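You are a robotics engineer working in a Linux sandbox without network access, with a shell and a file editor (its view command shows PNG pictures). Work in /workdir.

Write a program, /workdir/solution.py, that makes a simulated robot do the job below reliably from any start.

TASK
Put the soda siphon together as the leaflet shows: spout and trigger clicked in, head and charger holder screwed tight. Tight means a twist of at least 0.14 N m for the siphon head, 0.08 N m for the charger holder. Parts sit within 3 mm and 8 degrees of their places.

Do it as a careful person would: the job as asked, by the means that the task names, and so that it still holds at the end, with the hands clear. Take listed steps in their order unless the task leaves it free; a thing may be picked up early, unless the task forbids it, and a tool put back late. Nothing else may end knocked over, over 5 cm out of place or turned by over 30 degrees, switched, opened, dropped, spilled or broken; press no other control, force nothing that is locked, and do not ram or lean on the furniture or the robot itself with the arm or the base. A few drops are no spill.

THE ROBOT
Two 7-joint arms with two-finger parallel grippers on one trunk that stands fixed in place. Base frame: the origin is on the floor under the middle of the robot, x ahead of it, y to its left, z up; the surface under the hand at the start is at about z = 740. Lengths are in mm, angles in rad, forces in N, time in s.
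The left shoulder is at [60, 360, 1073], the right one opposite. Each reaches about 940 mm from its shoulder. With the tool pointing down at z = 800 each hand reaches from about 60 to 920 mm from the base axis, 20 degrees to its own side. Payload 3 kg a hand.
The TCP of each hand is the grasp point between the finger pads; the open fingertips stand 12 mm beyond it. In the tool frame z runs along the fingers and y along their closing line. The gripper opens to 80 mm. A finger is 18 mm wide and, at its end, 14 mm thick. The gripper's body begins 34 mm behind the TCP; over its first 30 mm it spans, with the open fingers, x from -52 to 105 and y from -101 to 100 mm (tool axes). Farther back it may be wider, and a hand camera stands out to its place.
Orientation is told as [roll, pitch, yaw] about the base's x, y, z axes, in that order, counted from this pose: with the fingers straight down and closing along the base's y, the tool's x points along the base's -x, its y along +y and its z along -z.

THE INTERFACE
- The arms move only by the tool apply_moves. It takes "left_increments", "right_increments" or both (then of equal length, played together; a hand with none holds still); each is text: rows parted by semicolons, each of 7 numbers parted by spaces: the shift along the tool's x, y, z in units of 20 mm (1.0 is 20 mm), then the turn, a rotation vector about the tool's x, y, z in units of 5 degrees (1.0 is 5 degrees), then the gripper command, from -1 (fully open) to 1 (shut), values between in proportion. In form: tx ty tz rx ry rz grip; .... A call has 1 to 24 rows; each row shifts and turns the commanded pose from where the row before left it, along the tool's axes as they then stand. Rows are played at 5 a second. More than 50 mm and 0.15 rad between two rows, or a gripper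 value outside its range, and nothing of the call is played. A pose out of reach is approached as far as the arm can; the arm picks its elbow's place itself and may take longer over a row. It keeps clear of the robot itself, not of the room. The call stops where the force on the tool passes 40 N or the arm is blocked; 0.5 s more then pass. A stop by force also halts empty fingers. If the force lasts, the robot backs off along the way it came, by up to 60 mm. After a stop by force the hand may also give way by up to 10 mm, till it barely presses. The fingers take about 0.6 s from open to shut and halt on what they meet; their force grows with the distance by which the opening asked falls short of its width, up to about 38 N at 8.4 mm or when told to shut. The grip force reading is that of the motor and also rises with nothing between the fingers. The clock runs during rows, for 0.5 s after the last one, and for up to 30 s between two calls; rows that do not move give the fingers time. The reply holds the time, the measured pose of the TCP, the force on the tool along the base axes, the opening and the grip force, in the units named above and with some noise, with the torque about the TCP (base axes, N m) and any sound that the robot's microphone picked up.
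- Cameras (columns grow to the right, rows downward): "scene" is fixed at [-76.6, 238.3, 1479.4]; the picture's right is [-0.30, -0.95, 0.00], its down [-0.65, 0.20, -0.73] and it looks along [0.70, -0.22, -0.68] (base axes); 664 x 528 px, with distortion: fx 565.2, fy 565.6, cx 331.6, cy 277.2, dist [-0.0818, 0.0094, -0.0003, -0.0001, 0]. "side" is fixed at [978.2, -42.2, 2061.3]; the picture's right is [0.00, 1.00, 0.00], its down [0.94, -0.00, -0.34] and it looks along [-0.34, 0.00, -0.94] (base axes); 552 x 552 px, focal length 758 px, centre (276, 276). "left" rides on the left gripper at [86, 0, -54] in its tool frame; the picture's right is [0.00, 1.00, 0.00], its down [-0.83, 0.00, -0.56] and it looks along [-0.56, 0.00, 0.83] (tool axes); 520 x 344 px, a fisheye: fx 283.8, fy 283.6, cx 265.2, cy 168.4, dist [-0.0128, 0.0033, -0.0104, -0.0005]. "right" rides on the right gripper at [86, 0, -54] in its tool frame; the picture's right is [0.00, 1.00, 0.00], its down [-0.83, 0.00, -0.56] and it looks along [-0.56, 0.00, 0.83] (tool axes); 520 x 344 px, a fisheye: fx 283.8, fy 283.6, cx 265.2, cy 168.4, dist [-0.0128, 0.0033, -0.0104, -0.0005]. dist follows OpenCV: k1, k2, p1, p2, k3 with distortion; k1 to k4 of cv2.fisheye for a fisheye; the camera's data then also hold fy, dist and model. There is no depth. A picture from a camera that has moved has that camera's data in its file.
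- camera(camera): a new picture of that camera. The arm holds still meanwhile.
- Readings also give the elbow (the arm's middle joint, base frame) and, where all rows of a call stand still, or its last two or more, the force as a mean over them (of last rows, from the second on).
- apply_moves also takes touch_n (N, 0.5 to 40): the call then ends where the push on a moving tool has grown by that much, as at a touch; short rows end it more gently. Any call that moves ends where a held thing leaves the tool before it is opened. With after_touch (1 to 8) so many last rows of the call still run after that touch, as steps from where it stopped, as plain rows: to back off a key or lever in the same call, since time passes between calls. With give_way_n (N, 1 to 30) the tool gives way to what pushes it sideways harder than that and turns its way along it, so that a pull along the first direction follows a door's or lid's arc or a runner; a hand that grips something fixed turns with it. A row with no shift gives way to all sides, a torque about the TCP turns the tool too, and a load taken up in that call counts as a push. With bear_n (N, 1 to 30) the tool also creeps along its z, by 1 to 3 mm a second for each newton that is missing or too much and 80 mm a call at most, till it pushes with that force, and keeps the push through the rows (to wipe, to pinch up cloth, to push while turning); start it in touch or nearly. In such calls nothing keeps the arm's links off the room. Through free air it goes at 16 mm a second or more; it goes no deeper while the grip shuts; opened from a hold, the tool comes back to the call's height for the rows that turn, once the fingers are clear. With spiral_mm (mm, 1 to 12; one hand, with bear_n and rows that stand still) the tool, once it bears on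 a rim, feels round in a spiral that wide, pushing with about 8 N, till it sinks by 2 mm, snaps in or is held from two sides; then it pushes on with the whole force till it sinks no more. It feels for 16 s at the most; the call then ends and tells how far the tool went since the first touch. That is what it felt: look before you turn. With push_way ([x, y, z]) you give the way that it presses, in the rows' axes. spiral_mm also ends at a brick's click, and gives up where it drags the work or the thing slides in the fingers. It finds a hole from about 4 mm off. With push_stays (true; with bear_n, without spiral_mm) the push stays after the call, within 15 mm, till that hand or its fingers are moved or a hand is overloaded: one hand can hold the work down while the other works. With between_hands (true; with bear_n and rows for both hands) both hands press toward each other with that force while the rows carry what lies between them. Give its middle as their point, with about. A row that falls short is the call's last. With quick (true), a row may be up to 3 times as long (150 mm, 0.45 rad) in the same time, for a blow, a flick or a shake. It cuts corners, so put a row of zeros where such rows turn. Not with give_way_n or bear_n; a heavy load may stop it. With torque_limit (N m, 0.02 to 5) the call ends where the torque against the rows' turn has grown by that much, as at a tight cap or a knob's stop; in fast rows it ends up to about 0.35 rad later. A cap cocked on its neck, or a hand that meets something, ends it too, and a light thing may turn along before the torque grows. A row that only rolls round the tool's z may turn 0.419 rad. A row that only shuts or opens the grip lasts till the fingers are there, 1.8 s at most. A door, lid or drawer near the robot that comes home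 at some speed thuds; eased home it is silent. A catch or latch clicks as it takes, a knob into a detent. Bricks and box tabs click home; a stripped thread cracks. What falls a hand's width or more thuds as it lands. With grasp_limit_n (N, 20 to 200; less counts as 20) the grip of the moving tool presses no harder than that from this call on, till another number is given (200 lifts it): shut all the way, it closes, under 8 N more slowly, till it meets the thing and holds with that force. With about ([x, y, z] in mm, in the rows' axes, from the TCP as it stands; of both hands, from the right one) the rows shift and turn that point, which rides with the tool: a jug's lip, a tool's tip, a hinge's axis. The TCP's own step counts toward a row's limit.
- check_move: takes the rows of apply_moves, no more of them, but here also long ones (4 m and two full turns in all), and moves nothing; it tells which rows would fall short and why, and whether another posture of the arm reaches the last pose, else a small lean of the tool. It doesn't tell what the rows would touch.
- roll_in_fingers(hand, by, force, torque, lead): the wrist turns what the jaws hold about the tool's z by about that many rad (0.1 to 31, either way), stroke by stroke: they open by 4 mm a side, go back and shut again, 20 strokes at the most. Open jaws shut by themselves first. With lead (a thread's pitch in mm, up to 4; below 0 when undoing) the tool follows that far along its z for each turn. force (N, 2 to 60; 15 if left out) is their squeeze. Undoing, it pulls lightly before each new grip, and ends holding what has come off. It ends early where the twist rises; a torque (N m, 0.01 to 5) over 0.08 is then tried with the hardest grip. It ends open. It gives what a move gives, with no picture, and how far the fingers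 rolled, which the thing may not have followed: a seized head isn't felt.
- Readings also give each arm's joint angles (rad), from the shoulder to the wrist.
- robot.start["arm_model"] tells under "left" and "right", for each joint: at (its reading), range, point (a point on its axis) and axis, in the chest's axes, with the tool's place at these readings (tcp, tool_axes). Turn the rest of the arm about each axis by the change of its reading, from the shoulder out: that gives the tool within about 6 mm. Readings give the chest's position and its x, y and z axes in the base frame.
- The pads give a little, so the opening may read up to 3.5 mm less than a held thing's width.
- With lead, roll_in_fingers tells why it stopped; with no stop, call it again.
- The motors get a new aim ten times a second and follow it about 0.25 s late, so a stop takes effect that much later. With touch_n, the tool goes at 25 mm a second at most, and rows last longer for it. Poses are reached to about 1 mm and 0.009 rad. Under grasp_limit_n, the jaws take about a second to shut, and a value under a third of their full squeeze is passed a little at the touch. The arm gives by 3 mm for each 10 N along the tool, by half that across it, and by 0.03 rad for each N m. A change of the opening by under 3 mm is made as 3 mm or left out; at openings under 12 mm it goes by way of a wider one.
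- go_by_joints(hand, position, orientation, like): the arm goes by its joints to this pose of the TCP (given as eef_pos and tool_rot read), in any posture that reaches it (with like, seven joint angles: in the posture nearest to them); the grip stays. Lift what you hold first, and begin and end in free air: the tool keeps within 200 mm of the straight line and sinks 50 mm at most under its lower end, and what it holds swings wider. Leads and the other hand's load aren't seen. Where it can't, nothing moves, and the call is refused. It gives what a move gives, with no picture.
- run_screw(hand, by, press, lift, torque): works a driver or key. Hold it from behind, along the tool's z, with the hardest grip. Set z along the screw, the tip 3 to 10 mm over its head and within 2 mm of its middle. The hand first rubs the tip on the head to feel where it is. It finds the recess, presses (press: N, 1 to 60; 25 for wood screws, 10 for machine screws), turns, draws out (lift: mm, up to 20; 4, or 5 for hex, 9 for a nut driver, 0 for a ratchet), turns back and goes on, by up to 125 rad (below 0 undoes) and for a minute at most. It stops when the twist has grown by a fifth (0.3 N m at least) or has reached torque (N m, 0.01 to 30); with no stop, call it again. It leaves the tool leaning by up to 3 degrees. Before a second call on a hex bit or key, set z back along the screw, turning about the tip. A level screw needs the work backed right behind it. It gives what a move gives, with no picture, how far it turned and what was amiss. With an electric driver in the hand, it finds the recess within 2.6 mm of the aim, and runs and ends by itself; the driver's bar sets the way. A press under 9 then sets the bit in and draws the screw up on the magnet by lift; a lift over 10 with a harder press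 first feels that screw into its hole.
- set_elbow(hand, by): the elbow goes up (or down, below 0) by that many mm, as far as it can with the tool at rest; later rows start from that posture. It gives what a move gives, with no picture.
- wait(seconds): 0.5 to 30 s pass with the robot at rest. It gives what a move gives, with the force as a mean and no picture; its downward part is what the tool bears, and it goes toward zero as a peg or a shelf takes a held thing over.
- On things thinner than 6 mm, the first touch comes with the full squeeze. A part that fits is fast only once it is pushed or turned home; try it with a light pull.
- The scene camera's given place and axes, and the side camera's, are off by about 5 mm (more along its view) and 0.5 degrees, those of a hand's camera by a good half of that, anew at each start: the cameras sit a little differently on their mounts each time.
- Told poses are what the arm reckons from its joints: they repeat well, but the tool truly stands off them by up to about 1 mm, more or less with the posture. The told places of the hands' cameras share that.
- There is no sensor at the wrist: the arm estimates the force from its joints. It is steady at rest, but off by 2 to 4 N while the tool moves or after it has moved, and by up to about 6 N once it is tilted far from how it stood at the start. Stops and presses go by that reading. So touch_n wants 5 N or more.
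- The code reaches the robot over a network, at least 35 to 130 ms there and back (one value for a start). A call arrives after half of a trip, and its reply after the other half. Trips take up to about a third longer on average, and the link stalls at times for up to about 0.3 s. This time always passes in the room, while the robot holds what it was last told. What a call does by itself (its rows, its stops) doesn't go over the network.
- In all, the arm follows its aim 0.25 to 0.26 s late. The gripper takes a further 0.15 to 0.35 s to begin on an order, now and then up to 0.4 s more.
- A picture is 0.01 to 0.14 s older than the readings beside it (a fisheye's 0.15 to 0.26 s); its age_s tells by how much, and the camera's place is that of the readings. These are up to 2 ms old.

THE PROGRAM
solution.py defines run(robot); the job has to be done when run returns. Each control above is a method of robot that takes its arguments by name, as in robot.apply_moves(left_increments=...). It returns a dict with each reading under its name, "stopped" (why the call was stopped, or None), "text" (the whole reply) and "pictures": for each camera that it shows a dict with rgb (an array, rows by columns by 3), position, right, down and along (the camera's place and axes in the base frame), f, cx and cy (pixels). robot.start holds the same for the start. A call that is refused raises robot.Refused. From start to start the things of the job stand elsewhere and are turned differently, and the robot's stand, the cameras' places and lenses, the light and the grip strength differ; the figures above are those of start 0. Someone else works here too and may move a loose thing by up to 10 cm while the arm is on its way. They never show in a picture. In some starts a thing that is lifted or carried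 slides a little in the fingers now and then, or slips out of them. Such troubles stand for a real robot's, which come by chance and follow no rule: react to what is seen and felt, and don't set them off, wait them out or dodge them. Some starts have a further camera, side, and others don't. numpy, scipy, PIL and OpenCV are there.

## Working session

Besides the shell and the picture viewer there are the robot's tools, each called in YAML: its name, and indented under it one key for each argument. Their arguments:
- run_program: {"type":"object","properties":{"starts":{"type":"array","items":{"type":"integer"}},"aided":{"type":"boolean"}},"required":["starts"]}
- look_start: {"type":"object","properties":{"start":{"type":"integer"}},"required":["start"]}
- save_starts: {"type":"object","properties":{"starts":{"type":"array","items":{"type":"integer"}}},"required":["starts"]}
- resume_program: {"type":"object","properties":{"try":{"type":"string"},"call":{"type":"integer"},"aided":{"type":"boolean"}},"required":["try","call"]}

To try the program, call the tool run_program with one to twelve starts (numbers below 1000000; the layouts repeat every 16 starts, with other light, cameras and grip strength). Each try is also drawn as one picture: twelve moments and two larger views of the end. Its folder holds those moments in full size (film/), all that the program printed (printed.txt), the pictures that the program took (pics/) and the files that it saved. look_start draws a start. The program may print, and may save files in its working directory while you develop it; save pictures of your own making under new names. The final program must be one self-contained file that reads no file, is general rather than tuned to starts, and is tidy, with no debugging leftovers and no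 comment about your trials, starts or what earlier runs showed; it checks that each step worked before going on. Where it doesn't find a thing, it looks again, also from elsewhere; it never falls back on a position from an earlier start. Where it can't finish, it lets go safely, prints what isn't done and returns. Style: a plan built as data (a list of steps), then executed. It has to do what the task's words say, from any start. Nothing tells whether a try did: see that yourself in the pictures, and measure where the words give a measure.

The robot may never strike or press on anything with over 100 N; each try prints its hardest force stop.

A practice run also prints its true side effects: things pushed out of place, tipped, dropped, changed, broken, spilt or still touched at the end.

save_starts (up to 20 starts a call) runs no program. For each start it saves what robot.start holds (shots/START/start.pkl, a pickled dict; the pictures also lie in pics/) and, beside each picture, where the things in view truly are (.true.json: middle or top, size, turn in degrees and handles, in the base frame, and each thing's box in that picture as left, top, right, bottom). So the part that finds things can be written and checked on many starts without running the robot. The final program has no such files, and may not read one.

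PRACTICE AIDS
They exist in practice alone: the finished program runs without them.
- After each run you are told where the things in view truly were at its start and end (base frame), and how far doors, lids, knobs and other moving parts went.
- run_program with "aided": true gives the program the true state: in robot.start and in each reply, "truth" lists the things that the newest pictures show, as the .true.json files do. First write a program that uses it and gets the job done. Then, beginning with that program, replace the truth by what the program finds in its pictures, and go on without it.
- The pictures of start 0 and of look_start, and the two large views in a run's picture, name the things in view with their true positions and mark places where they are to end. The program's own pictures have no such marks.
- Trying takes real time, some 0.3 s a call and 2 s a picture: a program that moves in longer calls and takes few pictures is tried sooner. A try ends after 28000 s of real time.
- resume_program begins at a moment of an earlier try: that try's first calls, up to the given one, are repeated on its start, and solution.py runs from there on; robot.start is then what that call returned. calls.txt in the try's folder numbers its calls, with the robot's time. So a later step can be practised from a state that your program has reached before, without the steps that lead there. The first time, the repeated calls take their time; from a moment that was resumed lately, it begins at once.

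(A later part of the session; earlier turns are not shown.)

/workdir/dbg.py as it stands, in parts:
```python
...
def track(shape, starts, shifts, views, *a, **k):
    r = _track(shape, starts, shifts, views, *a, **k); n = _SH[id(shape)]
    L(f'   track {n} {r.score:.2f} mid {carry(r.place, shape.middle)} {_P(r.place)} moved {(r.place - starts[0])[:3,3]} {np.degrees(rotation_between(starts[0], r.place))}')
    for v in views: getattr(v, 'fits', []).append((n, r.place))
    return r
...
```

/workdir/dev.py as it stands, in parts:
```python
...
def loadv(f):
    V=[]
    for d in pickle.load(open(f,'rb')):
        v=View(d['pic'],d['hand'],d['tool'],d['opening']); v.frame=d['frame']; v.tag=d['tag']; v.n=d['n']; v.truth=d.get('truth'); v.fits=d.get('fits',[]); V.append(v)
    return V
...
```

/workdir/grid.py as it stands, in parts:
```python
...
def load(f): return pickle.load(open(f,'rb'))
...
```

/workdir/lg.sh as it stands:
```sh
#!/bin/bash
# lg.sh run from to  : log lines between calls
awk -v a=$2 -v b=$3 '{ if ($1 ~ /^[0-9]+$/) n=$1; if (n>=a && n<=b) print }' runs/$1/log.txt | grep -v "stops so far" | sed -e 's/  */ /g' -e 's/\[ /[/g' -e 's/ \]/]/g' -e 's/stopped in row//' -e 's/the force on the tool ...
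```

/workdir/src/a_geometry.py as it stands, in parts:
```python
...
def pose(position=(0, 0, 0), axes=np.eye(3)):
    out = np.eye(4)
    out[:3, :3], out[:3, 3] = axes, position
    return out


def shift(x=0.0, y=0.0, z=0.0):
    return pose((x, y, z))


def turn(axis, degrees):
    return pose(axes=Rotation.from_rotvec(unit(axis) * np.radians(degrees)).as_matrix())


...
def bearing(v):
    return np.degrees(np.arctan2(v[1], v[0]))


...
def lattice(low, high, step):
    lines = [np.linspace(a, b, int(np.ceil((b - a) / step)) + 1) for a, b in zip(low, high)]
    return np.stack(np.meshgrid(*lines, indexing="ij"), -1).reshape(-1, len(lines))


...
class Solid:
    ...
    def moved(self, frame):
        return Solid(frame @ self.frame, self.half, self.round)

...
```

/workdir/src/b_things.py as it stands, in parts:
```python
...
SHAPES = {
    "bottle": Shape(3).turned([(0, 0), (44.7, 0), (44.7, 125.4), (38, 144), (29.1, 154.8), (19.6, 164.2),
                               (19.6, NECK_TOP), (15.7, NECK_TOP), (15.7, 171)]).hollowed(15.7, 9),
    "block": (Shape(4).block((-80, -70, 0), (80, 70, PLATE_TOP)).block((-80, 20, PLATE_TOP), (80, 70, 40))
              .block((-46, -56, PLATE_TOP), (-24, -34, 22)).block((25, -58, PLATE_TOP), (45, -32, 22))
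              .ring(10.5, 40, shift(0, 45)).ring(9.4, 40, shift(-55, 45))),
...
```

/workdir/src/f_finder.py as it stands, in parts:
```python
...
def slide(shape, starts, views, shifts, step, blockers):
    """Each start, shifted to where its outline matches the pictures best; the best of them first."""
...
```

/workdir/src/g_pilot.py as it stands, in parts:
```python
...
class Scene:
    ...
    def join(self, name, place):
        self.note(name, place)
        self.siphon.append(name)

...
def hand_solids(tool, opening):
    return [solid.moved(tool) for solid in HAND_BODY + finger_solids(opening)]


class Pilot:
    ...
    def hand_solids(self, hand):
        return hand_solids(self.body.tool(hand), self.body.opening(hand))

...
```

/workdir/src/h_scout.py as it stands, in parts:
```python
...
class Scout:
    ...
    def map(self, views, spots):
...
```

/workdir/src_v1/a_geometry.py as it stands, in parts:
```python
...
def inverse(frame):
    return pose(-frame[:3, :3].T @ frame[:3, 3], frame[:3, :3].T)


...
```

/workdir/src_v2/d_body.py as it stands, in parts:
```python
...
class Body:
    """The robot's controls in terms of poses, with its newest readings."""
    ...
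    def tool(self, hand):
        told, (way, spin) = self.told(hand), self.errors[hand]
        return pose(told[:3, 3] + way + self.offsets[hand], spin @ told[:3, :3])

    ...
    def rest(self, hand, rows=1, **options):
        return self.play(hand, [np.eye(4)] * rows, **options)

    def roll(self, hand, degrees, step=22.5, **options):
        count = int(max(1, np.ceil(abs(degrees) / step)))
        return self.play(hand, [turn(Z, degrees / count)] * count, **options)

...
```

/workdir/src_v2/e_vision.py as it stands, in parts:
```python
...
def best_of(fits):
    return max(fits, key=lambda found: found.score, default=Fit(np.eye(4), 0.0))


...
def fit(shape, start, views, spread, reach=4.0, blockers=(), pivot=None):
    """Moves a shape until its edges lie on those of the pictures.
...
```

```bash
cd /workdir && ./lg.sh 021_start30 295 297 150 | grep -v " T "; ./lg.sh 021_start25 343 345 150 | grep -v " T "; ./lg.sh 021_start24 360 362 150 | grep -v " T "; ./lg.sh 021_start30 298 298 400 | head -3; ls runs/021_start30/state* runs/021_start25/state* runs/021_start24/state*; cat build.py
```

```text
295 t476 ap6 touch=7 l [511.8 323.1 936.3] [0. 0.1 -0.7] F [-1.2, 0.8, -2.7] Mz 0.07 op 65.8 q7 0.03 
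296 t478 ap1 grasp=200 l [511.9 323.6 936.4] [-0.1 -0.3 -0.8] F [-1.8, 2.0, -3.3] Mz 0.05 op 49.7 q7 0.03 
> stroke left head
297 t480 ap3 bear_=15 torqu=0.25 l [512.9 323.5 936.] [0.2 -0.6 -59.7] F [-4.8, 2.8, 14.9] Mz -0.06 op 49.7 q7 -1.0 
343 t593 ap7 touch=7 l [332.8 -32.8 935.6] [-0.2 0.3 -53.4] F [-0.6, 0.0, 1.4] Mz 0.06 op 65.6 q7 -0.42 
344 t594 ap1 grasp=200 l [332.6 -32.9 935.3] [-0.1 0.3 -53.4] F [-1.0, -0.3, 2.0] Mz -0.03 op 49.6 q7 -0.42 
> stroke left head
345 t597 ap5 bear_=15 torqu=0.25 l [334.2 -32.9 934.6] [-0.2 0.1 -165.4] F [1.1, -0.5, 8.7] Mz 0.0 op 49.6 q7 -1.98 
360 t652 ap6 touch=7 l [297.4 -64.1 935.9] [0. 0.3 -90.7] F [-0.1, 0.1, 0.6] Mz -0.02 op 65.5 q7 -0.65 
361 t654 ap1 grasp=200 l [297.5 -64. 935.9] [0. 0.3 -90.7] F [0.2, 0.3, 0.8] Mz -0.02 op 49.5 q7 -0.65 
> stroke left head
362 t655 ap1 bear_=15 torqu=0.25 l [298. -65.3 936.1] [-0.1 0.1 -105.2] F [-1.5, 5.2, 14.9] Mz -0.1 op 49.5 q7 -0.9 
298 t484 ap23 bear_=29 torqu=0.25 l [513.3 323.3 927.8] [0.3 -0.1 -108.9] F [-1.9, 0.9, -0.6] Mz -0.05 op 49.7 q7 -1.84 STOP  14 (left hand): torque
 T bottle [513.0, 323.0, 830.0] 21.0 0 [740.0, 920.0]
 T sleeve [515.0, 324.0, 882.0] -37.0 0 [851.0, 914.0]
runs/021_start24/state102.pkl
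runs/021_start24/state139.pkl
runs/021_start24/state182.pkl
runs/021_start24/state222.pkl
runs/021_start24/state291.pkl
runs/021_start24/state434.pkl
runs/021_start24/state488.pkl
runs/021_start24/state612.pkl
runs/021_start24/state649.pkl
runs/021_start24/state66.pkl
runs/021_start24/state690.pkl
runs/021_start24/state851.pkl
runs/021_start25/state114.pkl
runs/021_start25/state150.pkl
runs/021_start25/state193.pkl
runs/021_start25/state234.pkl
runs/021_start25/state270.pkl
runs/021_start25/state367.pkl
runs/021_start25/state422.pkl
runs/021_start25/state476.pkl
runs/021_start25/state516.pkl
runs/021_start25/state554.pkl
runs/021_start25/state618.pkl
runs/021_start25/state63.pkl
runs/021_start30/state100.pkl
runs/021_start30/state135.pkl
runs/021_start30/state173.pkl
runs/021_start30/state223.pkl
runs/021_start30/state309.pkl
runs/021_start30/state370.pkl
runs/021_start30/state434.pkl
runs/021_start30/state470.pkl
runs/021_start30/state520.pkl
runs/021_start30/state584.pkl
runs/021_start30/state66.pkl
import glob,sys
def source(extra=(),only=None):
    fs=sorted(glob.glob('/workdir/src/*.py'))
    if only: fs=[f for f in fs if f.split('/')[-1][0] in only]
    return ''.join(open(f).read() for f in list(fs)+list(extra))
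if __name__=='__main__':
    open('/workdir/solution.py','w').write(source(sys.argv[1:]))
```

```bash
cd /workdir && cat > ex1.py <<'E'

import pickle
np.set_printoptions(precision=1, suppress=True, linewidth=220)
def run(robot):
    st = pickle.load(open('/workdir/runs/021_start30/state223.pkl', 'rb'))
    for k in st['start']:
        if k not in robot.start: robot.start[k] = st['start'][k]
    b = Body(robot); h = 'left'; b.asked[h] = 0
    def show(tag):
        r = b.readings; T = {t['name']: t for t in r['truth']}; B, H = T.get('siphon bottle'), T.get('siphon head')
        print(tag, b.tool(h)[:3, 3], np.degrees(r[h + '_tool_rot']), r[h + '_ft_force'], r[h + '_moment'], 'bottle', B and (B['centre'][:2], B['yaw'], B['tilt']), 'rel', B and H and (H['yaw'] - B['yaw'] + 53 + 180) % 360 - 180, r['stopped'], b.sounds)
    b.rest(h, 4, bear_n=29); show('push')
    b.roll(h, 24, 4, bear_n=29); show('24')
    for k in range(16):
        b.roll(h, 4, 2, bear_n=29); show(k)
    b.roll(h, 24, 3, bear_n=29); show('24')
E
python3 build.py ex1.py
```

```text
(no output)
```

resume_program:
  try: "021_start30"
  call: 297
  aided: true

```text
start 30: the program ran to its end; ended at 501 s after 19 calls; force stops 0; side effects: sf head is still touched; picture: runs/022_start30/film.png
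truly, at the start (base frame, mm): siphon bottle middle [510.0, 324.0, 830.0], turned 22.0 degrees; white filler sleeve middle [445.0, 192.0, 771.0], turned 163.0 degrees; orange seal middle [648.0, 405.0, 744.0], turned -3.0 degrees; dip tube middle [567.0, 462.0, 839.0], turned -138.0 degrees; soda charger middle [695.0, 436.0, 772.0], turned 109.0 degrees; siphon head middle [437.0, 434.0, 768.0], turned -56.0 degrees; steel spout middle [668.0, 637.0, 746.0], turned 64.0 degrees; red trigger middle [515.0, 512.0, 755.0], turned -117.0 degrees; charger holder middle [271.0, 253.0, 755.0], turned 139.0 degrees; drying block middle [578.0, 533.0, 760.0], turned -138.0 degrees
truly, at the end (base frame, mm): siphon bottle middle [515.0, 322.0, 830.0], turned -29.0 degrees; white filler sleeve middle [516.0, 322.0, 882.0], turned -87.0 degrees; orange seal middle [516.0, 322.0, 918.0], turned -52.0 degrees; dip tube middle [515.0, 321.0, 846.0], turned -170.0 degrees; soda charger middle [695.0, 436.0, 772.0], turned 109.0 degrees; siphon head middle [517.0, 322.0, 933.0], turned -81.0 degrees; steel spout middle [668.0, 637.0, 746.0], turned 64.0 degrees; red trigger middle [515.0, 512.0, 755.0], turned -117.0 degrees; charger holder middle [271.0, 253.0, 755.0], turned 139.0 degrees; drying block middle [578.0, 533.0, 760.0], turned -138.0 degrees; leaflet middle [773.0, 308.0, 873.0], turned -131.0 degrees
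h [513.9 322.8 933. ] [  0.2  -0.5 -59.7] [-8.0, 3.6, 29.4] [-0.06, 0.21, -0.01] bottle ([513.0, 323.0], 19.0, 0) rel 64.0 None []
24 [514.  322.8 932.9] [  0.2  -0.4 -84. ] [-4.7, 4.5, 26.6] [-0.33, 0.45, -0.05] bottle ([514.0, 323.0], 19.0, 0) rel 40.0 None []
0 [514.  322.9 932.8] [  0.2  -0.4 -87.9] [-5.1, 4.3, 29.6] [-0.3, 0.43, 0.05] bottle ([514.0, 323.0], 19.0, 0) rel 36.0 None []
1 [514.1 322.9 932.8] [  0.2  -0.4 -91.8] [-5.9, 3.1, 29.5] [-0.17, 0.41, -0.08] bottle ([514.0, 323.0], 19.0, 0) rel 32.0 None []
2 [514.2 323.  932.7] [  0.1  -0.2 -96. ] [-6.5, 2.2, 29.8] [0.07, 0.32, -0.04] bottle ([514.0, 323.0], 19.0, 0) rel 28.0 None []
3 [514.2 323.  932.7] [  0.1  -0.1 -99.7] [-5.5, 2.7, 27.9] [0.07, 0.22, 0.02] bottle ([514.0, 323.0], 19.0, 0) rel 24.0 None []
4 [514.3 323.  932.7] [   0.1    0.  -103.7] [-4.8, 3.2, 26.8] [-0.01, 0.26, 0.08] bottle ([514.0, 323.0], 18.0, 0) rel 21.0 None []
5 [514.4 322.9 932.7] [   0.1    0.  -107.6] [-5.9, 3.9, 30.3] [-0.13, 0.32, 0.13] bottle ([514.0, 323.0], 18.0, 0) rel 17.0 None []
6 [514.5 322.9 932.9] [   0.1    0.  -111.4] [-4.5, 3.9, 28.6] [-0.05, 0.31, 0.08] bottle ([514.0, 323.0], 18.0, 0) rel 13.0 None []
7 [514.6 322.9 932.9] [   0.1    0.1 -115.5] [-5.0, 4.3, 28.1] [-0.1, 0.25, 0.09] bottle ([514.0, 323.0], 18.0, 0) rel 9.0 None []
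8 [514.7 322.9 932.8] [   0.1    0.1 -119.4] [-6.1, 3.2, 27.6] [0.06, 0.19, 0.23] bottle ([514.0, 323.0], 18.0, 0) rel 5.0 None []
9 [514.8 322.9 932.8] [   0.1    0.3 -123.5] [-5.6, 4.1, 27.1] [-0.12, 0.23, 0.14] bottle ([514.0, 323.0], 18.0, 0) rel 1.0 None []
10 [515.3 322.3 932.7] [   0.2    0.4 -127. ] [-2.2, 0.9, 28.7] [0.16, 0.33, 0.44] bottle ([515.0, 322.0], 15.0, 0) rel 1.0 None []
11 [514.9 322.  932.7] [   0.1    0.4 -131. ] [-4.5, -0.3, 29.5] [0.24, 0.26, 0.39] bottle ([514.0, 322.0], 11.0, 0) rel 1.0 None []
12 [514.6 322.4 932.6] [   0.1    0.5 -135.3] [-6.0, 0.5, 30.4] [0.2, 0.25, 0.34] bottle ([514.0, 322.0], 7.0, 0) rel 1.0 None []
13 [515.  322.2 932.6] [   0.1    0.5 -139.1] [-2.4, -1.0, 28.5] [0.23, 0.24, 0.41] bottle ([515.0, 322.0], 3.0, 0) rel 1.0 None []
14 [514.9 322.  932.6] [   0.1    0.6 -142.9] [-2.9, 0.7, 28.2] [0.19, 0.12, 0.51] bottle ([514.0, 322.0], -1.0, 0) rel 1.0 None []
15 [515.6 322.5 932.7] [   0.1    0.6 -147. ] [-3.3, 1.2, 27.9] [0.29, -0.07, 0.33] bottle ([515.0, 323.0], -5.0, 0) rel 1.0 None []
24 [516.  322.  932.7] [   0.     1.  -171.2] [-0.7, 1.1, 28.1] [0.06, 0.08, 0.31] bottle ([515.0, 322.0], -29.0, 0) rel 1.0 None []
```

```bash
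cd /workdir && for s in 21 27; do echo "== $s"; awk '/==== stand the charger/{p=1} /==== set the holder/{p=0} p' runs/021_start$s/log.txt | grep "T charger\|spot\|judged\|!!\|= plan\|= confirm" | sed -e 's/  */ /g' | head -24 | cut -c1-150; done; echo == 31;  awk '/==== click the spout/{p=1} /==== click the trig/{p=0} p' runs/021_start31/log.txt | grep "T spout\|T head\|align\|track spout\|!!\|= plan\|lower\|heard\|misfit" | sed -e 's/  */ /g' | sed -n '1,200p' | cut -c1-170 | awk 'NR>8' | head -70
```

```text
== 21
 = plan_pick charger right tilt 0 merit 0.0 0.0 w17.8 final True firm True cpu1
 = confirm [ 730. -172.9 739.7] z[0.0, 0.0, 1.0] yaw0.0 cpu0
 T charger [729.0, -174.0, 773.0] -154.0 0 [740.0, 805.0]
 T charger [730.0, -174.0, 817.0] -154.0 1 [784.0, 849.0]
 T charger [731.0, -176.0, 773.0] 168.0 1 [741.0, 806.0]
 T charger [731.0, -175.0, 772.0] 168.0 0 [740.0, 805.0]
!! insert the charger slipped out of the right hand
> spot charger 220
 = spot [ 535.8 -270.6 748.5] z[1.0, 0.05, 0.0] yaw0.0 cpu4
!! plan_pick no hand can get at the charger
> spot charger 220
 = spot [ 731.7 -175. 740.3] z[0.0, 0.0, 1.0] yaw0.0 cpu4
 = plan_pick charger right tilt 0 merit 0.0 0.0 w17.8 final True firm True cpu2
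 = confirm [ 731.3 -174.6 740.3] z[0.0, 0.0, 1.0] yaw0.0 cpu0
 T charger [731.0, -176.0, 773.0] 168.0 1 [740.0, 805.0]
 T charger [731.0, -175.0, 817.0] 168.0 1 [784.0, 850.0]
 T charger [730.0, -175.0, 1105.0] 168.0 1 [1073.0, 1138.0]
 T charger [522.0, -110.0, 1106.0] 113.0 0 [1074.0, 1139.0]
 T charger [521.0, -110.0, 1014.0] 113.0 0 [981.0, 1046.0]
 T charger [521.0, -110.0, 1014.0] 113.0 0 [981.0, 1047.0]
 T charger [521.0, -110.0, 1014.0] 113.0 1 [981.0, 1047.0]
 T charger [520.0, -110.0, 1014.0] 113.0 1 [981.0, 1047.0]
 T charger [521.0, -110.0, 1000.0] 113.0 1 [967.0, 1033.0]
 T charger [522.0, -110.0, 995.0] 113.0 0 [963.0, 1028.0]
== 27
 = plan_pick charger left tilt 15 merit -1.5 -1.5 w17.8 final True firm True cpu2
!! confirm the charger is not where it was
> spot charger 220
 = spot [ 704.9 -162.2 748.8] z[-1.0, -0.0, 0.0] yaw0.0 cpu4
!! plan_pick no hand can get at the charger
> spot charger 220
 = spot [609.7 -87. 740.4] z[0.0, 0.0, 1.0] yaw0.0 cpu2
 = plan_pick charger right tilt 15 merit -1.5 -1.5 w17.8 final True firm True cpu3
 = confirm [609.7 -86.9 740.5] z[0.0, 0.0, 1.0] yaw0.0 cpu0
 T charger [611.0, -86.0, 773.0] 3.0 0 [740.0, 805.0]
 T charger [610.0, -87.0, 817.0] 3.0 1 [784.0, 849.0]
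 T charger [610.0, -89.0, 1107.0] 3.0 1 [1075.0, 1140.0]
 T charger [444.0, -29.0, 1107.0] -160.0 1 [1074.0, 1140.0]
 T charger [444.0, -30.0, 1015.0] -160.0 1 [982.0, 1047.0]
 T charger [444.0, -30.0, 1015.0] -160.0 1 [983.0, 1048.0]
 T charger [443.0, -29.0, 1001.0] -160.0 0 [969.0, 1034.0]
 T charger [443.0, -30.0, 1001.0] -160.0 0 [969.0, 1034.0]
 T charger [443.0, -30.0, 996.0] -160.0 0 [963.0, 1028.0]
 T charger [443.0, -29.0, 988.0] -160.0 1 [956.0, 1021.0]
 T charger [444.0, -29.0, 984.0] -160.0 0 [951.0, 1016.0]
 T charger [444.0, -29.0, 983.0] -160.0 0 [951.0, 1016.0]
== 31
 T spout [489.0, -1.0, 1192.0] 95.0 49 [1176.0, 1207.0]
 T spout [489.0, -1.0, 1191.0] 95.0 49 [1176.0, 1207.0]
 T spout [489.0, -1.0, 1192.0] 95.0 49 [1176.0, 1207.0]
 T spout [483.0, 21.0, 1089.0] 165.0 0 [1074.0, 1104.0]
 T spout [483.0, 21.0, 982.0] 165.0 1 [967.0, 998.0]
>> align right
 track spout 0.69 mid [482.4 21.5 983. ] [477.6 3. 980.3] z[0.01, -0.02, 1.0] yaw-14.6 moved [-0.3 0.2 -0.2] [1. 0.6 0.3]
 = align floor 2.2 tool [477.4 3.4 965.3] z[0.01, -0.02, -1.0] yaw-105.0 change [-0.2 0.2 -1.8] [0.6 1. 0. ] cpu1
 T spout [483.0, 21.0, 968.0] 165.0 1 [953.0, 983.0]
>> align right
 track spout 0.67 mid [482.4 21.8 968.6] [477.6 3.2 966.2] z[-0.01, 0.0, 1.0] yaw-14.3 moved [ 0.1 -0.4 0.2] [-0.1 -0.1 0.8]
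 = align floor 2.2 tool [477.4 4. 965. ] z[0.0, -0.02, -1.0] yaw-105.7 change [ 0. 0.6 -0.3] [-0.1 -0.1 0.7] cpu1
>> lower right
 T spout [483.0, 21.0, 963.0] 165.0 1 [948.0, 979.0]
 T spout [483.0, 22.0, 962.0] 165.0 1 [946.0, 977.0]
 T spout [483.0, 22.0, 962.0] 164.0 1 [946.0, 977.0]
 T spout [483.0, 22.0, 962.0] 164.0 1 [947.0, 977.0]
 T spout [483.0, 23.0, 962.0] 165.0 1 [946.0, 977.0]
 T spout [483.0, 22.0, 962.0] 165.0 1 [947.0, 977.0]
 = lower False cpu0
 T spout [482.0, 22.0, 966.0] 164.0 1 [951.0, 982.0]
>> align right
 T spout [483.0, 22.0, 966.0] 164.0 1 [951.0, 982.0]
 track spout 0.67 mid [481.8 22. 966.7] [477. 3.4 964.5] z[0.0, 0.01, 1.0] yaw-14.4 moved [-0.1 -0.5 0. ] [-0.4 -0. 0.4]
 = align floor 2.2 tool [477.3 4.3 965. ] z[0.01, -0.01, -1.0] yaw-106.2 change [-0.1 0.3 -0. ] [-0. -0.4 0.5] cpu1
>> lower right
 T spout [483.0, 22.0, 964.0] 164.0 0 [949.0, 979.0]
 T spout [482.0, 22.0, 962.0] 164.0 0 [947.0, 977.0]
 T spout [483.0, 22.0, 962.0] 164.0 0 [947.0, 977.0]
 = lower False cpu0
 T spout [482.0, 22.0, 968.0] 164.0 0 [953.0, 983.0]
>> align right
 track spout 0.64 mid [481.3 21.9 968.4] [476.3 3.4 966. ] z[-0.0, -0.0, 1.0] yaw-15.0 moved [ 0.1 0.2 -0.1] [ 0. -0. -0.4]
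 = align floor 2.2 tool [477.4 4.3 965.2] z[0.0, -0.01, -1.0] yaw-105.9 change [ 0.1 -0. 0.2] [-0. 0. -0.3] cpu1
>> lower right
 T spout [484.0, 22.0, 963.0] 164.0 0 [948.0, 978.0]
 T spout [484.0, 22.0, 962.0] 164.0 0 [947.0, 977.0]
 T spout [484.0, 22.0, 962.0] 164.0 1 [947.0, 977.0]
 T spout [484.0, 22.0, 962.0] 164.0 0 [947.0, 977.0]
 = lower False cpu0
 T spout [483.0, 22.0, 965.0] 164.0 1 [949.0, 980.0]
>> align right
 T spout [482.0, 22.0, 965.0] 164.0 1 [949.0, 980.0]
 track spout 0.68 mid [481.4 21.8 965.2] [476.6 3.2 963. ] z[0.0, 0.01, 1.0] yaw-14.6 moved [-0.3 -0.7 0.6] [-0.4 -0.2 0.4]
 = align floor 2.2 tool [477.6 4.8 964.5] z[0.0, -0.0, -1.0] yaw-106.2 change [ 0.2 0.6 -0.6] [-0.2 -0.4 0.3] cpu1
>> lower right
 T spout [482.0, 22.0, 964.0] 164.0 0 [948.0, 979.0]
 T spout [482.0, 23.0, 962.0] 164.0 0 [947.0, 977.0]
 T spout [482.0, 22.0, 962.0] 164.0 0 [947.0, 977.0]
 T spout [482.0, 23.0, 962.0] 164.0 0 [947.0, 977.0]
 T spout [483.0, 23.0, 962.0] 164.0 0 [947.0, 977.0]
 T spout [483.0, 23.0, 962.0] 164.0 1 [947.0, 977.0]
 T spout [482.0, 22.0, 962.0] 164.0 0 [947.0, 977.0]
 T spout [483.0, 23.0, 962.0] 164.0 0 [947.0, 977.0]
 T spout [482.0, 23.0, 962.0] 164.0 0 [947.0, 977.0]
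 = lower False cpu0
 T spout [482.0, 22.0, 966.0] 164.0 0 [951.0, 982.0]
>> align right
 track spout 0.62 mid [481.6 22.3 967. ] [476.6 3.8 964.5] z[-0.01, -0.01, 1.0] yaw-15.0 moved [ 0.3 0.5 -0.4] [ 0.7 0. -0.4]
 = align floor 2.2 tool [477.4 4.3 965. ] z[0.0, -0.01, -1.0] yaw-106.1 change [-0.2 -0.5 0.5] [ 0. 0.7 -0.1] cpu1
>> lower right
 T spout [483.0, 24.0, 964.0] 164.0 0 [949.0, 979.0]
 T spout [483.0, 23.0, 963.0] 164.0 0 [948.0, 978.0]
 T spout [483.0, 23.0, 962.0] 164.0 0 [947.0, 977.0]
 T spout [484.0, 24.0, 962.0] 164.0 0 [947.0, 977.0]
 T spout [483.0, 23.0, 962.0] 164.0 0 [947.0, 977.0]
 T spout [483.0, 23.0, 962.0] 164.0 1 [947.0, 977.0]
 T spout [483.0, 23.0, 962.0] 164.0 0 [947.0, 977.0]
 T spout [483.0, 24.0, 962.0] 164.0 0 [947.0, 977.0]
 T spout [483.0, 23.0, 962.0] 164.0 0 [947.0, 977.0]
```

```bash
cd /workdir && awk '/==== click the spout/{p=1} /==== click the trig/{p=0} p' runs/021_start31/log.txt > /tmp/b.txt; grep "T head" runs/021_start31/log.txt | awk '{print $3,$4,$5,$6,$7}' > /dev/null; grep -n "track head\|T head\|= lower\|!!\|heard\|misfit\|track spout" /tmp/b.txt | sed -e 's/  */ /g' | cut -c1-150 | head -50; grep "T head" runs/021_start31/log.txt | head -0; awk '/==== click the spout/{exit} /T head/{l=$0} END{print l}' runs/021_start31/log.txt; grep -A6 "heard: snap" /tmp/b.txt | grep "T spout"; grep "look\|ap" /tmp/b.txt | grep " l \[" | tail -12 | cut -c1-120
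```

```text
32: track spout 0.64 mid [ 488.5 -1.8 1192.1] [ 469.3 -1.4 1190.4] z[0.05, -0.75, 0.66] yaw-85.4 moved [-0. 0.4 -0.3] [-0.2 0.9 0.2]
54: track spout 0.69 mid [482.4 21.5 983. ] [477.6 3. 980.3] z[0.01, -0.02, 1.0] yaw-14.6 moved [-0.3 0.2 -0.2] [1. 0.6 0.3]
55: track head 0.54 mid [468.3 -30.5 933.1] [468.8 -28.6 905.1] z[0.0, 0.0, 1.0] yaw-14.7 moved [-0.3 0.1 0.2] [0. 0. 0.3]
62: track spout 0.67 mid [482.4 21.8 968.6] [477.6 3.2 966.2] z[-0.01, 0.0, 1.0] yaw-14.3 moved [ 0.1 -0.4 0.2] [-0.1 -0.1 0.8]
63: track head 0.52 mid [468.5 -30.3 933.1] [469. -28.4 905.1] z[0.0, 0.0, 1.0] yaw-14.6 moved [ 0.2 0.2 -0. ] [0. 0. 0.1]
95: = lower False cpu0
102: track spout 0.67 mid [481.8 22. 966.7] [477. 3.4 964.5] z[0.0, 0.01, 1.0] yaw-14.4 moved [-0.1 -0.5 0. ] [-0.4 -0. 0.4]
103: track head 0.51 mid [468.3 -30.4 933.1] [468.8 -28.5 905.1] z[0.0, 0.0, 1.0] yaw-14.6 moved [-0.2 -0. -0. ] [ 0. 0. -0.]
133: = lower False cpu0
139: track spout 0.64 mid [481.3 21.9 968.4] [476.3 3.4 966. ] z[-0.0, -0.0, 1.0] yaw-15.0 moved [ 0.1 0.2 -0.1] [ 0. -0. -0.4]
140: track head 0.51 mid [468.4 -30.2 933.1] [468.9 -28.2 905.1] z[0.0, 0.0, 1.0] yaw-14.7 moved [0.1 0.2 0.1] [ 0. 0. -0.1]
160: = lower False cpu0
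169: track spout 0.68 mid [481.4 21.8 965.2] [476.6 3.2 963. ] z[0.0, 0.01, 1.0] yaw-14.6 moved [-0.3 -0.7 0.6] [-0.4 -0.2 0.4]
170: track head 0.51 mid [468.3 -30.2 933. ] [468.8 -28.2 905. ] z[0.0, 0.0, 1.0] yaw-14.6 moved [-0.1 0. -0.1] [0. 0. 0.1]
199: = lower False cpu0
205: track spout 0.62 mid [481.6 22.3 967. ] [476.6 3.8 964.5] z[-0.01, -0.01, 1.0] yaw-15.0 moved [ 0.3 0.5 -0.4] [ 0.7 0. -0.4]
206: track head 0.52 mid [468.1 -30.3 933.1] [468.7 -28.4 905.1] z[0.0, 0.0, 1.0] yaw-15.0 moved [-0.1 -0.2 0. ] [ 0. 0. -0.3]
244: = lower False cpu0
250: track spout 0.68 mid [482. 21.2 968.1] [477.1 2.6 965.9] z[0.01, 0.01, 1.0] yaw-14.8 moved [-0.2 -0.2 0.1] [-0.5 0.3 0.3]
251: track head 0.52 mid [468.3 -30.2 933.1] [468.8 -28.2 905.1] z[0.0, 0.0, 1.0] yaw-14.8 moved [0.2 0.2 0. ] [0. 0. 0.2]
277: = lower False cpu0
280:!! insert the spout does not go in
305: track spout 0.72 mid [481.3 22.1 982.6] [476.7 3.5 980.7] z[0.02, 0.02, 1.0] yaw-13.9 moved [-0.3 -0. -0.6] [-1.6 0.3 0.9]
306: track head 0.52 mid [468.3 -30.2 933. ] [468.8 -28.3 905. ] z[0.0, 0.0, 1.0] yaw-14.9 moved [ 0. -0.1 -0. ] [ 0. 0. -0.1]
314: track spout 0.72 mid [482.3 22.3 967.7] [477.3 3.7 965.5] z[-0.0, 0.01, 1.0] yaw-15.0 moved [ 0.1 -0. 0. ] [-0.2 -0.2 -0.2]
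315: track head 0.49 mid [468.4 -29.9 932.8] [468.9 -28. 904.8] z[0.0, 0.0, 1.0] yaw-15.2 moved [ 0.1 0.3 -0.3] [ 0. 0. -0.3]
343: = lower False cpu0
351: track spout 0.70 mid [482.3 22. 966.1] [477.5 3.4 964.1] z[0.01, 0.02, 1.0] yaw-14.6 moved [ 0.1 0.3 -0.5] [-1.2 -0.2 0.8]
352: track head 0.52 mid [468.3 -29.8 933.1] [468.8 -27.9 905.1] z[0.0, 0.0, 1.0] yaw-15.1 moved [-0.1 0.1 0.4] [0. 0. 0.1]
381: = lower False cpu1
388: track spout 0.70 mid [481.9 22.3 968. ] [476.8 3.8 965.6] z[0.0, -0.0, 1.0] yaw-15.3 moved [0. 0.4 0.5] [ 0. 0.2 -0.2]
389: track head 0.49 mid [468.4 -30.2 933. ] [468.9 -28.2 905. ] z[0.0, 0.0, 1.0] yaw-14.9 moved [ 0.1 -0.4 -0.2] [0. 0. 0.2]
414: T head [469.0, -29.0, 933.0] 161.0 0 [905.0, 961.0]
421: T head [467.0, -30.0, 933.0] 161.0 0 [905.0, 962.0]
423: = lower True cpu0
430: T head [468.0, -29.0, 933.0] 162.0 0 [905.0, 961.0]
435: T head [469.0, -29.0, 933.0] 162.0 0 [905.0, 961.0]
438: | heard: snap
439: T head [468.0, -29.0, 933.0] 162.0 0 [905.0, 961.0]
450: T head [468.0, -30.0, 933.0] 162.0 0 [905.0, 961.0]
458: T head [468.0, -29.0, 933.0] 162.0 0 [905.0, 961.0]
463: track head 0.63 mid [468.2 -28.6 933.1] [468.8 -26.7 905.1] z[0.0, 0.0, 1.0] yaw-18.5 moved [-0.1 1.5 0.1] [ 0. 0. -3.6]
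464: track spout 0.60 mid [484.7 22.2 949.7] [478.6 3.9 947.6] z[0.03, 0.01, 1.0] yaw-18.3 moved [-0.7 -0.6 0.5] [-0.9 1.7 0.3]
465: = misfit spout 0.5 mm high, 0.9 mm aside and 2 degrees askew
     T head [469.0, -30.0, 933.0] 159.0 0 [905.0, 961.0]
     T spout [485.0, 23.0, 950.0] 162.0 0 [935.0, 965.0]
313 t525 ap7 touch=7 l [588.3 123.7 754.8] [ -4.9   0.3 -67.3] F [-1.9, -0.2, 1.0] Mz 0.19 op 20.4 q7 -0.86 
314 t526 ap1 grasp=200 l [588.1 123.7 754.8] [ -4.9   0.3 -67.6] F [-1.2, -0.6, 1.5] Mz 0.03 op 7.2 q7 -0.87 
315 t528 ap5  l [587.6 123.6 800.1] [ -4.9   0.4 -67.6] F [-1.7, -1.1, -0.3] Mz -0.02 op 7.2 q7 -0.85 
316 t531 ap12  l [ 587.4  124.5 1090.8] [ -4.9   0.4 -67.6] F [-0.7, 0.1, -1.0] Mz -0.08 op 7.2 q7 -0.8 
327 t547 ap1  l [ 468.2   12.7 1189.1] [  0.8 -42.1 -86.8] F [-0.4, 0.2, 1.4] Mz 0.09 op 20.4 q7 -1.38 
328 t549 ap8  l [ 462.2   86.6 1271.6] [  0.8 -42.1 -86.8] F [-1.9, 1.1, 1.6] Mz 0.26 op 20.4 q7 -1.31 
332 t559 ap1  l [ 298.8  520.6 1253.5] [-0.1 -0.1 -0.1] F [-0.5, -0.2, 0.2] Mz 0.09 op 79.7 q7 -0.57 
334 t564 ap7  l [ 566.9   91.9 1031.8] [   0.4  -43.8 -135.3] F [-1.7, 1.1, 3.3] Mz 0.24 op 79.7 q7 -2.29 
425 t665 ap3  l [ 608.   134.3 1031.4] [  -0.3  -43.7 -135. ] F [-1.8, 0.6, 1.8] Mz 0.16 op 79.7 q7 -2.32 
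426 t666 ap3  l [ 608.1  134.4 1112.1] [  -0.3  -43.6 -134.9] F [-2.0, 0.0, 1.3] Mz 0.17 op 79.7 q7 -2.23 
431 t676 ap1  l [ 298.9  520.9 1253.1] [0.  0.1 0.1] F [-1.4, -0.7, -0.8] Mz 0.05 op 79.7 q7 -0.59 
433 t681 ap7  l [ 627.6   91.9 1041.2] [   0.1  -44.  -150. ] F [0.1, 1.2, 1.6] Mz 0.19 op 79.7 q7 -2.36 
```

```bash
cd /workdir && cat > hy1.py <<'E'
import re,sys,glob
for f in sorted(glob.glob('runs/019_start*/log.txt')+glob.glob('runs/021_start*/log.txt')):
    T=None; on=False; out=[]; n=0
    for l in open(f):
        m=re.match(r'(\d+) ',l)
        if m: n=int(m[1])
        if '==== screw the head' in l: on=True
        m=re.match(r'\s+T head \[.*?\] (\S+)',l)
        if m: T=float(m[1])
        m=re.match(r'\s+track head (\S+) .* yaw(\S+) moved',l)
        if m and on:
            e=(float(m[2])-T+90)%180-90
            if abs(e)>1.6: out.append(f'{n}:{e:+.1f}({m[1]})')
    print(f.split('/')[1],' '.join(out))
E
python3 hy1.py
```

```text
019_start16 456:+2.8(0.59)
019_start17 
019_start18 475:-1.7(0.44)
019_start19 
019_start22 
019_start23 
019_start28 437:+1.9(0.55) 442:+3.5(0.55) 529:-2.1(0.51) 556:+1.7(0.56)
019_start29 730:+5.8(0.60)
021_start17 
021_start19 693:+5.4(0.42)
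021_start20 544:+1.7(0.53)
021_start21 
021_start22 
021_start23 
021_start24 388:-26.0(0.17) 757:+15.9(0.35) 804:+9.5(0.36)
021_start25 544:-1.8(0.52)
021_start26 
021_start27 
021_start30 
021_start31 220:+6.3(0.61) 230:+6.1(0.53) 241:+7.1(0.50) 252:+6.1(0.52) 265:+6.7(0.51) 276:+5.8(0.52) 287:+6.3(0.52) 303:+6.0(0.58) 303:+6.0(0.59) 338:+6.3(0.54) 343:+6.4(0.52) 357:+6.4(0.51) 371:+6.3(0.51) 385:+6.4(0.51) 399:+6.0(0.52) 414:+6.2(0.52) 437:+6.1(0.52) 442:+5.8(0.49) 456:+5.9(0.52) 470:+6.1(0.49)
```

```bash
cd /workdir && cat > hy2.py <<'E'
import sys; sys.ONLY='abcdefghij'
from dev import *
def cases(run):
    V=loadv(f'runs/{run}/data.pkl'); out=[]; i=0; on=False
    while i<len(V):
        v=V[i]; on|=v.tag.startswith('screw the head'); g=[v]
        H=[p for n,p in v.fits if n=='head']
        if i+1<len(V) and H and any(n=='head' and p is H[0] for n,p in V[i+1].fits): g.append(V[i+1])
        i+=len(g)
        T=[t for w in g for t in (w.truth or []) if t['name']=='siphon head']
        if on and H and T and T[0]['centre'][2]>925 and abs(H[0][2,3]-908)<6:
            P=H[0]; e=(bearing(P[:3,0])-T[0]['yaw']+90)%180-90; P=P@turn(Z,-e)
            if abs(e)>9: continue
            B=[s for w in g for s in hand_solids(w.tool,w.opening)]+[s.moved(P@shift(z=-165)) for s in SHAPES['bottle'].core]+[s.moved(p) for n,p in v.fits if n!='head' for s in SHAPES[n].core]
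            out.append((g,P,B))
    return out
rng=np.random.default_rng(0)
for run in sys.argv[1:]:
    res={}
    for g,P,B in cases(run):
        d=rng.choice([-7,-6,-5,5,6,7,-18,18]); P0=pose(np.r_[rng.normal(0,1.5,2),0])@P@turn(Z,d)
        for k,spins in (('old',(0,-12,12,-24,24)),('new',sorted(range(-28,29,4),key=abs))):
            t=time.time(); f=track(SHAPES['head'],[P0@turn(Z,s) for s in spins],lattice((-16,-16,0),(16,16,0),2),g,(2,2,0.5,0,0,4),B,P0)
            res.setdefault(k,[]).append((bearing((inverse(P)@f.place)[:3,0]),time.time()-t))
    for k,r in res.items(): r=np.array(r); print(run,k,len(r),'bad',np.round(r[np.abs(r[:,0])>1.5,0],1),'t',r[:,1].mean().round(2),flush=True)
E
export OMP_NUM_THREADS=1; (python3 hy2.py 021_start31 021_start19 021_start24 021_start25 021_start27 > /tmp/h1.txt &  python3 hy2.py 019_start28 019_start29 019_start16 021_start20 021_start30 > /tmp/h2.txt; wait); cat /tmp/h1.txt /tmp/h2.txt
```

```text
021_start31 old 34 bad [  6.2   6.1   7.2   6.1   6.7   5.8   6.2  -5.1  -7.9  -7.6   6.1  -7.6   6.    6.2   5.9  16.5 -12.4   7.9] t 0.41
021_start31 new 34 bad [] t 0.53
021_start19 old 25 bad [-6.3  6.4  6.9 -6.5  7.  -6.4  7.4 -6.5 -5.7 -6.1  6.  -5.9  4.4 -6.6 -6.6] t 0.41
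021_start19 new 25 bad [ 4.4 -6.6] t 0.49
021_start24 old 37 bad [-8.1  5.9 -7.4 -8.   6.5  6.6 -7.4  5.9  4.6  5.2  5.4 -4.3 -4.1 14.8  9.7  8.5  8.9  8.3 19.6] t 0.44
021_start24 new 37 bad [5.9 9.7 8.5 8.9 8.3] t 0.51
021_start25 old 25 bad [ 7.6  6.5 -7.5  7.6 -7.2  6.5  7.4  5.3 -6.4 -5.   3.8  5.3  5.8 -1.6 -1.6 -6.9 -5.4 -7.9] t 0.49
021_start25 new 25 bad [ 7.7 -1.6 -1.5 -6.9 -5.4] t 0.57
021_start27 old 25 bad [  6.6   6.6   6.3   7.4   7.3   7.7   6.   -4.1  -3.2   4.2  -4.5   6.2 -17.5  -5.7  -2.   -6.9  -5.7] t 0.46
021_start27 new 25 bad [-4.1 -3.2 -6.9] t 0.57
019_start28 old 25 bad [  6.6   7.1   6.4  -6.2  -5.8  -6.9   5.6   3.6  -4.7  -2.3   6.8   1.8  19.8 -18.1  -4.3] t 0.46
019_start28 new 25 bad [ 3.6 -2.2  1.8] t 0.55
019_start29 old 25 bad [  7.6  -6.1   7.8   7.3   7.   -6.5   7.    5.9  -3.7 -14.8  -4.7  18.7   9.4  -6.5 -16.    6.1] t 0.41
019_start29 new 25 bad [ -6.5 -16. ] t 0.46
019_start16 old 24 bad [-6.1 -7.  -6.6  7.1  8.2 -6.4 17.6 -3.2 -4.4  4.2  2.4  2.9 -4.9  5.2  6.4  6.2  5.4] t 0.46
019_start16 new 24 bad [2.4 5.2 6.4 6.2] t 0.55
021_start20 old 26 bad [ 6.4  7.  -8.2 -6.9  7.2 -6.2  7.1 -6.4 -4.4  3.1 -4.1 -1.6  3.7  5.3 -1.5  5.5  8.5] t 0.41
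021_start20 new 26 bad [-4.  -1.6  5.3  8.5] t 0.49
021_start30 old 24 bad [-4.   6.7 -8.2  6.6  7.6 -6.7  5.9  5.8  5.8  8.   3.6  5.   3.3] t 0.48
021_start30 new 24 bad [8.  3.6 5. ] t 0.57
```

```bash
cd /workdir && cat > hy3.py <<'E'
exec(open('hy2.py').read().split("rng=np")[0])
rng=np.random.default_rng(0)
for run in sys.argv[1:]:
    for g,P,B in cases(run):
        d=rng.choice([-7,-6,-5,5,6,7,-18,18]); P0=pose(np.r_[rng.normal(0,1.5,2),0])@P@turn(Z,d)
        S=SHAPES['head']; sp=(2,2,0.5,0,0,4); spins=sorted(range(-28,29,4),key=abs)
        still=fit(S,P0,g,sp,4.0,B,P0); true=fit(S,P,g,sp,3.0,B,P0)
        F=[fit(S,s,g,sp,3.0,B,P0) for s in slide(S,[P0@turn(Z,s) for s in spins],g,lattice((-16,-16,0),(16,16,0),2),2.0,B)[:4]]
        e=lambda f:f'{bearing((inverse(P)@f.place)[:3,0]):+.1f}/{f.score:.2f}'
        m=best_of(F[:2]); r=m if m.score>still.score+0.03 else still
        if abs(bearing((inverse(P)@r.place)[:3,0]))>1.5: print(run,g[0].n,len(g),g[0].tag[:22],'| true',e(true),'still',e(still),'|',*map(e,F),flush=True)
E
export OMP_NUM_THREADS=1; (python3 hy3.py 021_start19 021_start24 021_start25 021_start27 > /tmp/h1.txt &  python3 hy3.py 019_start28 019_start29 019_start16 021_start20 021_start30 > /tmp/h2.txt; wait); cat /tmp/h1.txt /tmp/h2.txt
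```

```text
021_start19 645 1 screw the holder tight | true +0.1/0.34 still -18.1/0.32 | +0.1/0.34 -47.3/0.20 -24.7/0.32 -31.0/0.32
021_start19 671 1 screw the holder tight | true +0.2/0.34 still -6.6/0.31 | -33.5/0.30 +21.4/0.25 -9.8/0.31 +8.2/0.29
021_start24 669 2 set the holder over th | true +0.5/0.58 still -6.6/0.54 | +10.6/0.56 +4.0/0.58 +0.5/0.59 +11.3/0.55
021_start24 713 1 screw the holder tight | true +0.3/0.30 still -7.1/0.26 | -9.0/0.26 +8.5/0.28 +0.3/0.30 +17.0/0.20
021_start24 736 1 screw the holder tight | true +0.1/0.29 still -7.6/0.27 | -7.8/0.27 -25.5/0.23 +8.3/0.29 -7.6/0.27
021_start24 824 2 screw the holder tight | true -0.4/0.38 still +9.2/0.36 | +9.5/0.36 +9.8/0.36 -0.4/0.38 +9.2/0.36
021_start25 542 2 set the holder over th | true -1.7/0.44 still -1.6/0.44 | -1.7/0.44 -1.8/0.44 -1.9/0.44 +5.4/0.40
021_start25 552 2 set the holder over th | true -1.5/0.43 still -1.6/0.43 | +4.6/0.39 +4.6/0.39 -1.5/0.43 -1.6/0.43
021_start25 600 1 screw the holder tight | true -0.3/0.28 still +7.4/0.25 | -5.4/0.29 +33.1/0.25 -0.3/0.28 +19.5/0.26
021_start27 405 2 click the spout in | true -0.0/0.57 still +3.1/0.55 | +7.1/0.51 +2.6/0.55 -0.9/0.56 +9.5/0.50
021_start27 580 2 set the holder over th | true -0.0/0.56 still +10.8/0.50 | -16.1/0.49 -9.4/0.51 -10.0/0.50 -24.3/0.52
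021_start27 641 1 screw the holder tight | true +0.7/0.36 still -7.1/0.31 | +0.8/0.25 +5.1/0.32 -0.2/0.24 -8.4/0.24
019_start28 440 2 click the spout in | true +0.5/0.56 still +3.6/0.55 | +7.0/0.49 +6.8/0.49 +0.6/0.56 +0.5/0.56
019_start28 527 2 click the trigger in | true +2.1/0.55 still -17.1/0.46 | -2.2/0.56 -2.3/0.55 +2.1/0.55 +5.9/0.53
019_start28 554 2 stand the charger in t | true +1.2/0.48 still +1.8/0.47 | +1.7/0.47 +0.7/0.46 +13.7/0.39 +1.8/0.47
019_start29 701 1 screw the holder tight | true -0.7/0.30 still -6.5/0.27 | -6.7/0.27 -3.4/0.19 +17.0/0.23 -8.0/0.27
019_start29 713 1 screw the holder tight | true -0.0/0.29 still -16.0/0.24 | -2.2/0.19 -45.6/0.25 -7.1/0.26 -5.0/0.26
019_start16 436 2 click the trigger in | true -0.2/0.62 still +2.4/0.62 | -0.2/0.63 -0.3/0.63 +2.7/0.62 -0.2/0.62
019_start16 549 1 screw the holder tight | true +0.2/0.29 still +5.2/0.29 | +5.2/0.29 +4.3/0.21 -17.0/0.25 -8.3/0.26
019_start16 562 1 screw the holder tight | true +0.4/0.29 still +16.4/0.25 | +6.4/0.33 +0.4/0.29 +6.4/0.33 -5.4/0.20
019_start16 573 1 screw the holder tight | true +0.3/0.29 still -8.0/0.26 | -32.4/0.28 +6.2/0.32 +3.6/0.22 -19.9/0.25
021_start20 456 2 click the trigger in | true -2.6/0.51 still +21.1/0.41 | -4.0/0.53 -3.3/0.52 -4.1/0.53 +4.0/0.48
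021_start20 473 2 click the trigger in | true +0.4/0.52 still -1.6/0.50 | +0.4/0.52 +0.4/0.52 -6.9/0.49 -7.0/0.49
021_start20 512 2 stand the charger in t | true +0.0/0.50 still +5.3/0.48 | -0.0/0.50 +7.2/0.48 -7.9/0.46 +19.5/0.44
021_start20 563 1 screw the holder tight | true +0.4/0.34 still +8.5/0.32 | -9.7/0.32 -15.1/0.31 +10.1/0.33 -20.0/0.30
021_start30 454 2 stand the charger in t | true -0.6/0.51 still +8.0/0.51 | +27.2/0.50 -5.1/0.50 -11.0/0.47 +12.4/0.50
021_start30 459 2 stand the charger in t | true -0.3/0.49 still +3.6/0.48 | +7.4/0.48 -0.3/0.49 +18.2/0.47 -12.3/0.45
021_start30 468 2 stand the charger in t | true -0.3/0.47 still +5.0/0.46 | +5.6/0.46 -0.4/0.47 +2.4/0.46 -21.5/0.42
```

```bash
cd /workdir && ./lg.sh 021_start23 232 240 170 | grep -v "^>"; grep "= any_pick\|= plan_drop" runs/021_start23/log.txt | cut -c1-150; ./lg.sh 019_start17 194 202 170 | grep -v "^>" | tail -12; grep "= any_pick" runs/019_start17/log.txt | head -2
```

```text
232 t411 go1 r [815.6 -195. 1087.8] [-0.2 10.3 132.7] F [1.2, 2.4, -0.9] Mz -0.04 op 79.9 q7 -2.03 
233 t415 ap11 r [830.2 -189.6 819.] [0.1 10.2 132.1] F [1.3, 2.1, 0.3] Mz 0.04 op 41.0 q7 -1.95 
235 look r view 55
 = confirm [838.9 -194.1 747.2] z[-0.74, -0.67, 0.0] yaw132.4 cpu0
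236 t419 ap5 touch=10 r [836.4 -195.8 773.3] [0.2 10.1 132.6] F [1.5, 1.8, -0.8] Mz -0.03 op 41.0 q7 -1.96 
237 t420 ap1 r [837. -196.2 771.9] [0.2 10.1 132.6] F [1.2, 1.9, -0.4] Mz -0.02 op 41.0 q7 -1.96 
238 t421 ap6 touch=7 r [839.7 -197.6 756.3] [0.1 10.1 132.1] F [1.2, 0.0, -0.3] Mz 0.06 op 41.0 q7 -1.96 
239 t423 ap1 grasp=200 r [839.6 -197.6 756.1] [0.1 10.1 132.1] F [1.3, -0.1, -0.2] Mz 0.07 op 29.5 q7 -1.96 
 T spout [850.0, -210.0, 746.0] -50.0 90 [737.0, 755.0]
240 t424 ap5 r [839.3 -198. 796.] [0.1 10.2 132.6] F [0.7, 2.9, -1.8] Mz 0.03 op 0.0 q7 -1.97 STOP  5 (right hand): the held thing left the tool; the commanded pose is no
 T spout [848.0, -207.0, 746.0] -45.0 90 [737.0, 755.0]
   = any_pick spout right tilt 34 merit -7.0 w12.0 firm False at [ -5.4  -2.1 -13.1] cpu3
   = any_pick spout right tilt 10 merit -2.1 w28.4 firm True at [-0.5  4.6  2.4] cpu8
   = any_pick spout right tilt 10 merit -3.1 w28.4 firm True at [ 1.  -0.7  2.4] cpu7
   = plan_drop [ 430.3 -161.5  754.8] z[-0.15, -0.09, -0.98] yaw30.0 merit -8.4 cpu1
   = any_pick trigger left tilt 1 merit -3.2 w8.0 firm False at [ 1.2 45.7 26.3] cpu11
   = plan_drop [461.2 -60.  757.7] z[0.01, -0.02, -1.0] yaw-174.8 merit -8.0 cpu2
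   = any_pick trigger left tilt 4 merit -2.3 w28.9 firm True at [0.5 3.5 2.4] cpu15
   = plan_drop [ 365.1 -275.4  755.8] z[-0.06, -0.05, -1.0] yaw120.0 merit -8.1 cpu1
195 look l view 41
 = confirm [559.4 -160. 747.7] z[0.91, -0.41, 0.0] yaw-114.4 cpu0
196 t312 ap5 touch=10 l [561.3 -159.8 773.1] [-0.2 -4.6 -114.1] F [-0.8, -0.5, 0.2] Mz -0.2 op 41.8 q7 -1.27 
197 t313 ap1 l [561.2 -159.8 773.] [-0.3 -4.6 -114.1] F [-0.9, -0.2, 0.1] Mz -0.19 op 41.8 q7 -1.27 
198 t314 ap1 l [562.6 -160.2 771.7] [-0.3 -4.6 -114.1] F [-0.8, 0.0, -0.5] Mz -0.18 op 41.8 q7 -1.27 
199 t314 ap1 l [561.5 -159.7 772.8] [-0.3 -4.6 -114.1] F [-0.3, 0.2, -0.6] Mz -0.3 op 41.8 q7 -1.27 
200 t316 ap7 touch=7 l [562.1 -161.6 754.] [0. -4.9 -114.1] F [-0.3, -1.1, -0.6] Mz -0.16 op 41.8 q7 -1.27 
201 t318 ap1 grasp=200 l [562.2 -161.6 754.2] [0. -4.9 -114.1] F [-0.3, -1.2, -0.5] Mz -0.16 op 29.3 q7 -1.27 
 T spout [569.0, -143.0, 746.0] 69.0 90 [737.0, 755.0]
202 t319 ap5 l [561.1 -161.3 792.5] [0.2 -5. -114.6] F [-0.3, 0.2, 0.1] Mz -0.34 op 0.0 q7 -1.27 STOP  5 (left hand): the held thing left the tool; the commanded pose is 
 T spout [566.0, -144.0, 746.0] 67.0 90 [737.0, 755.0]
```

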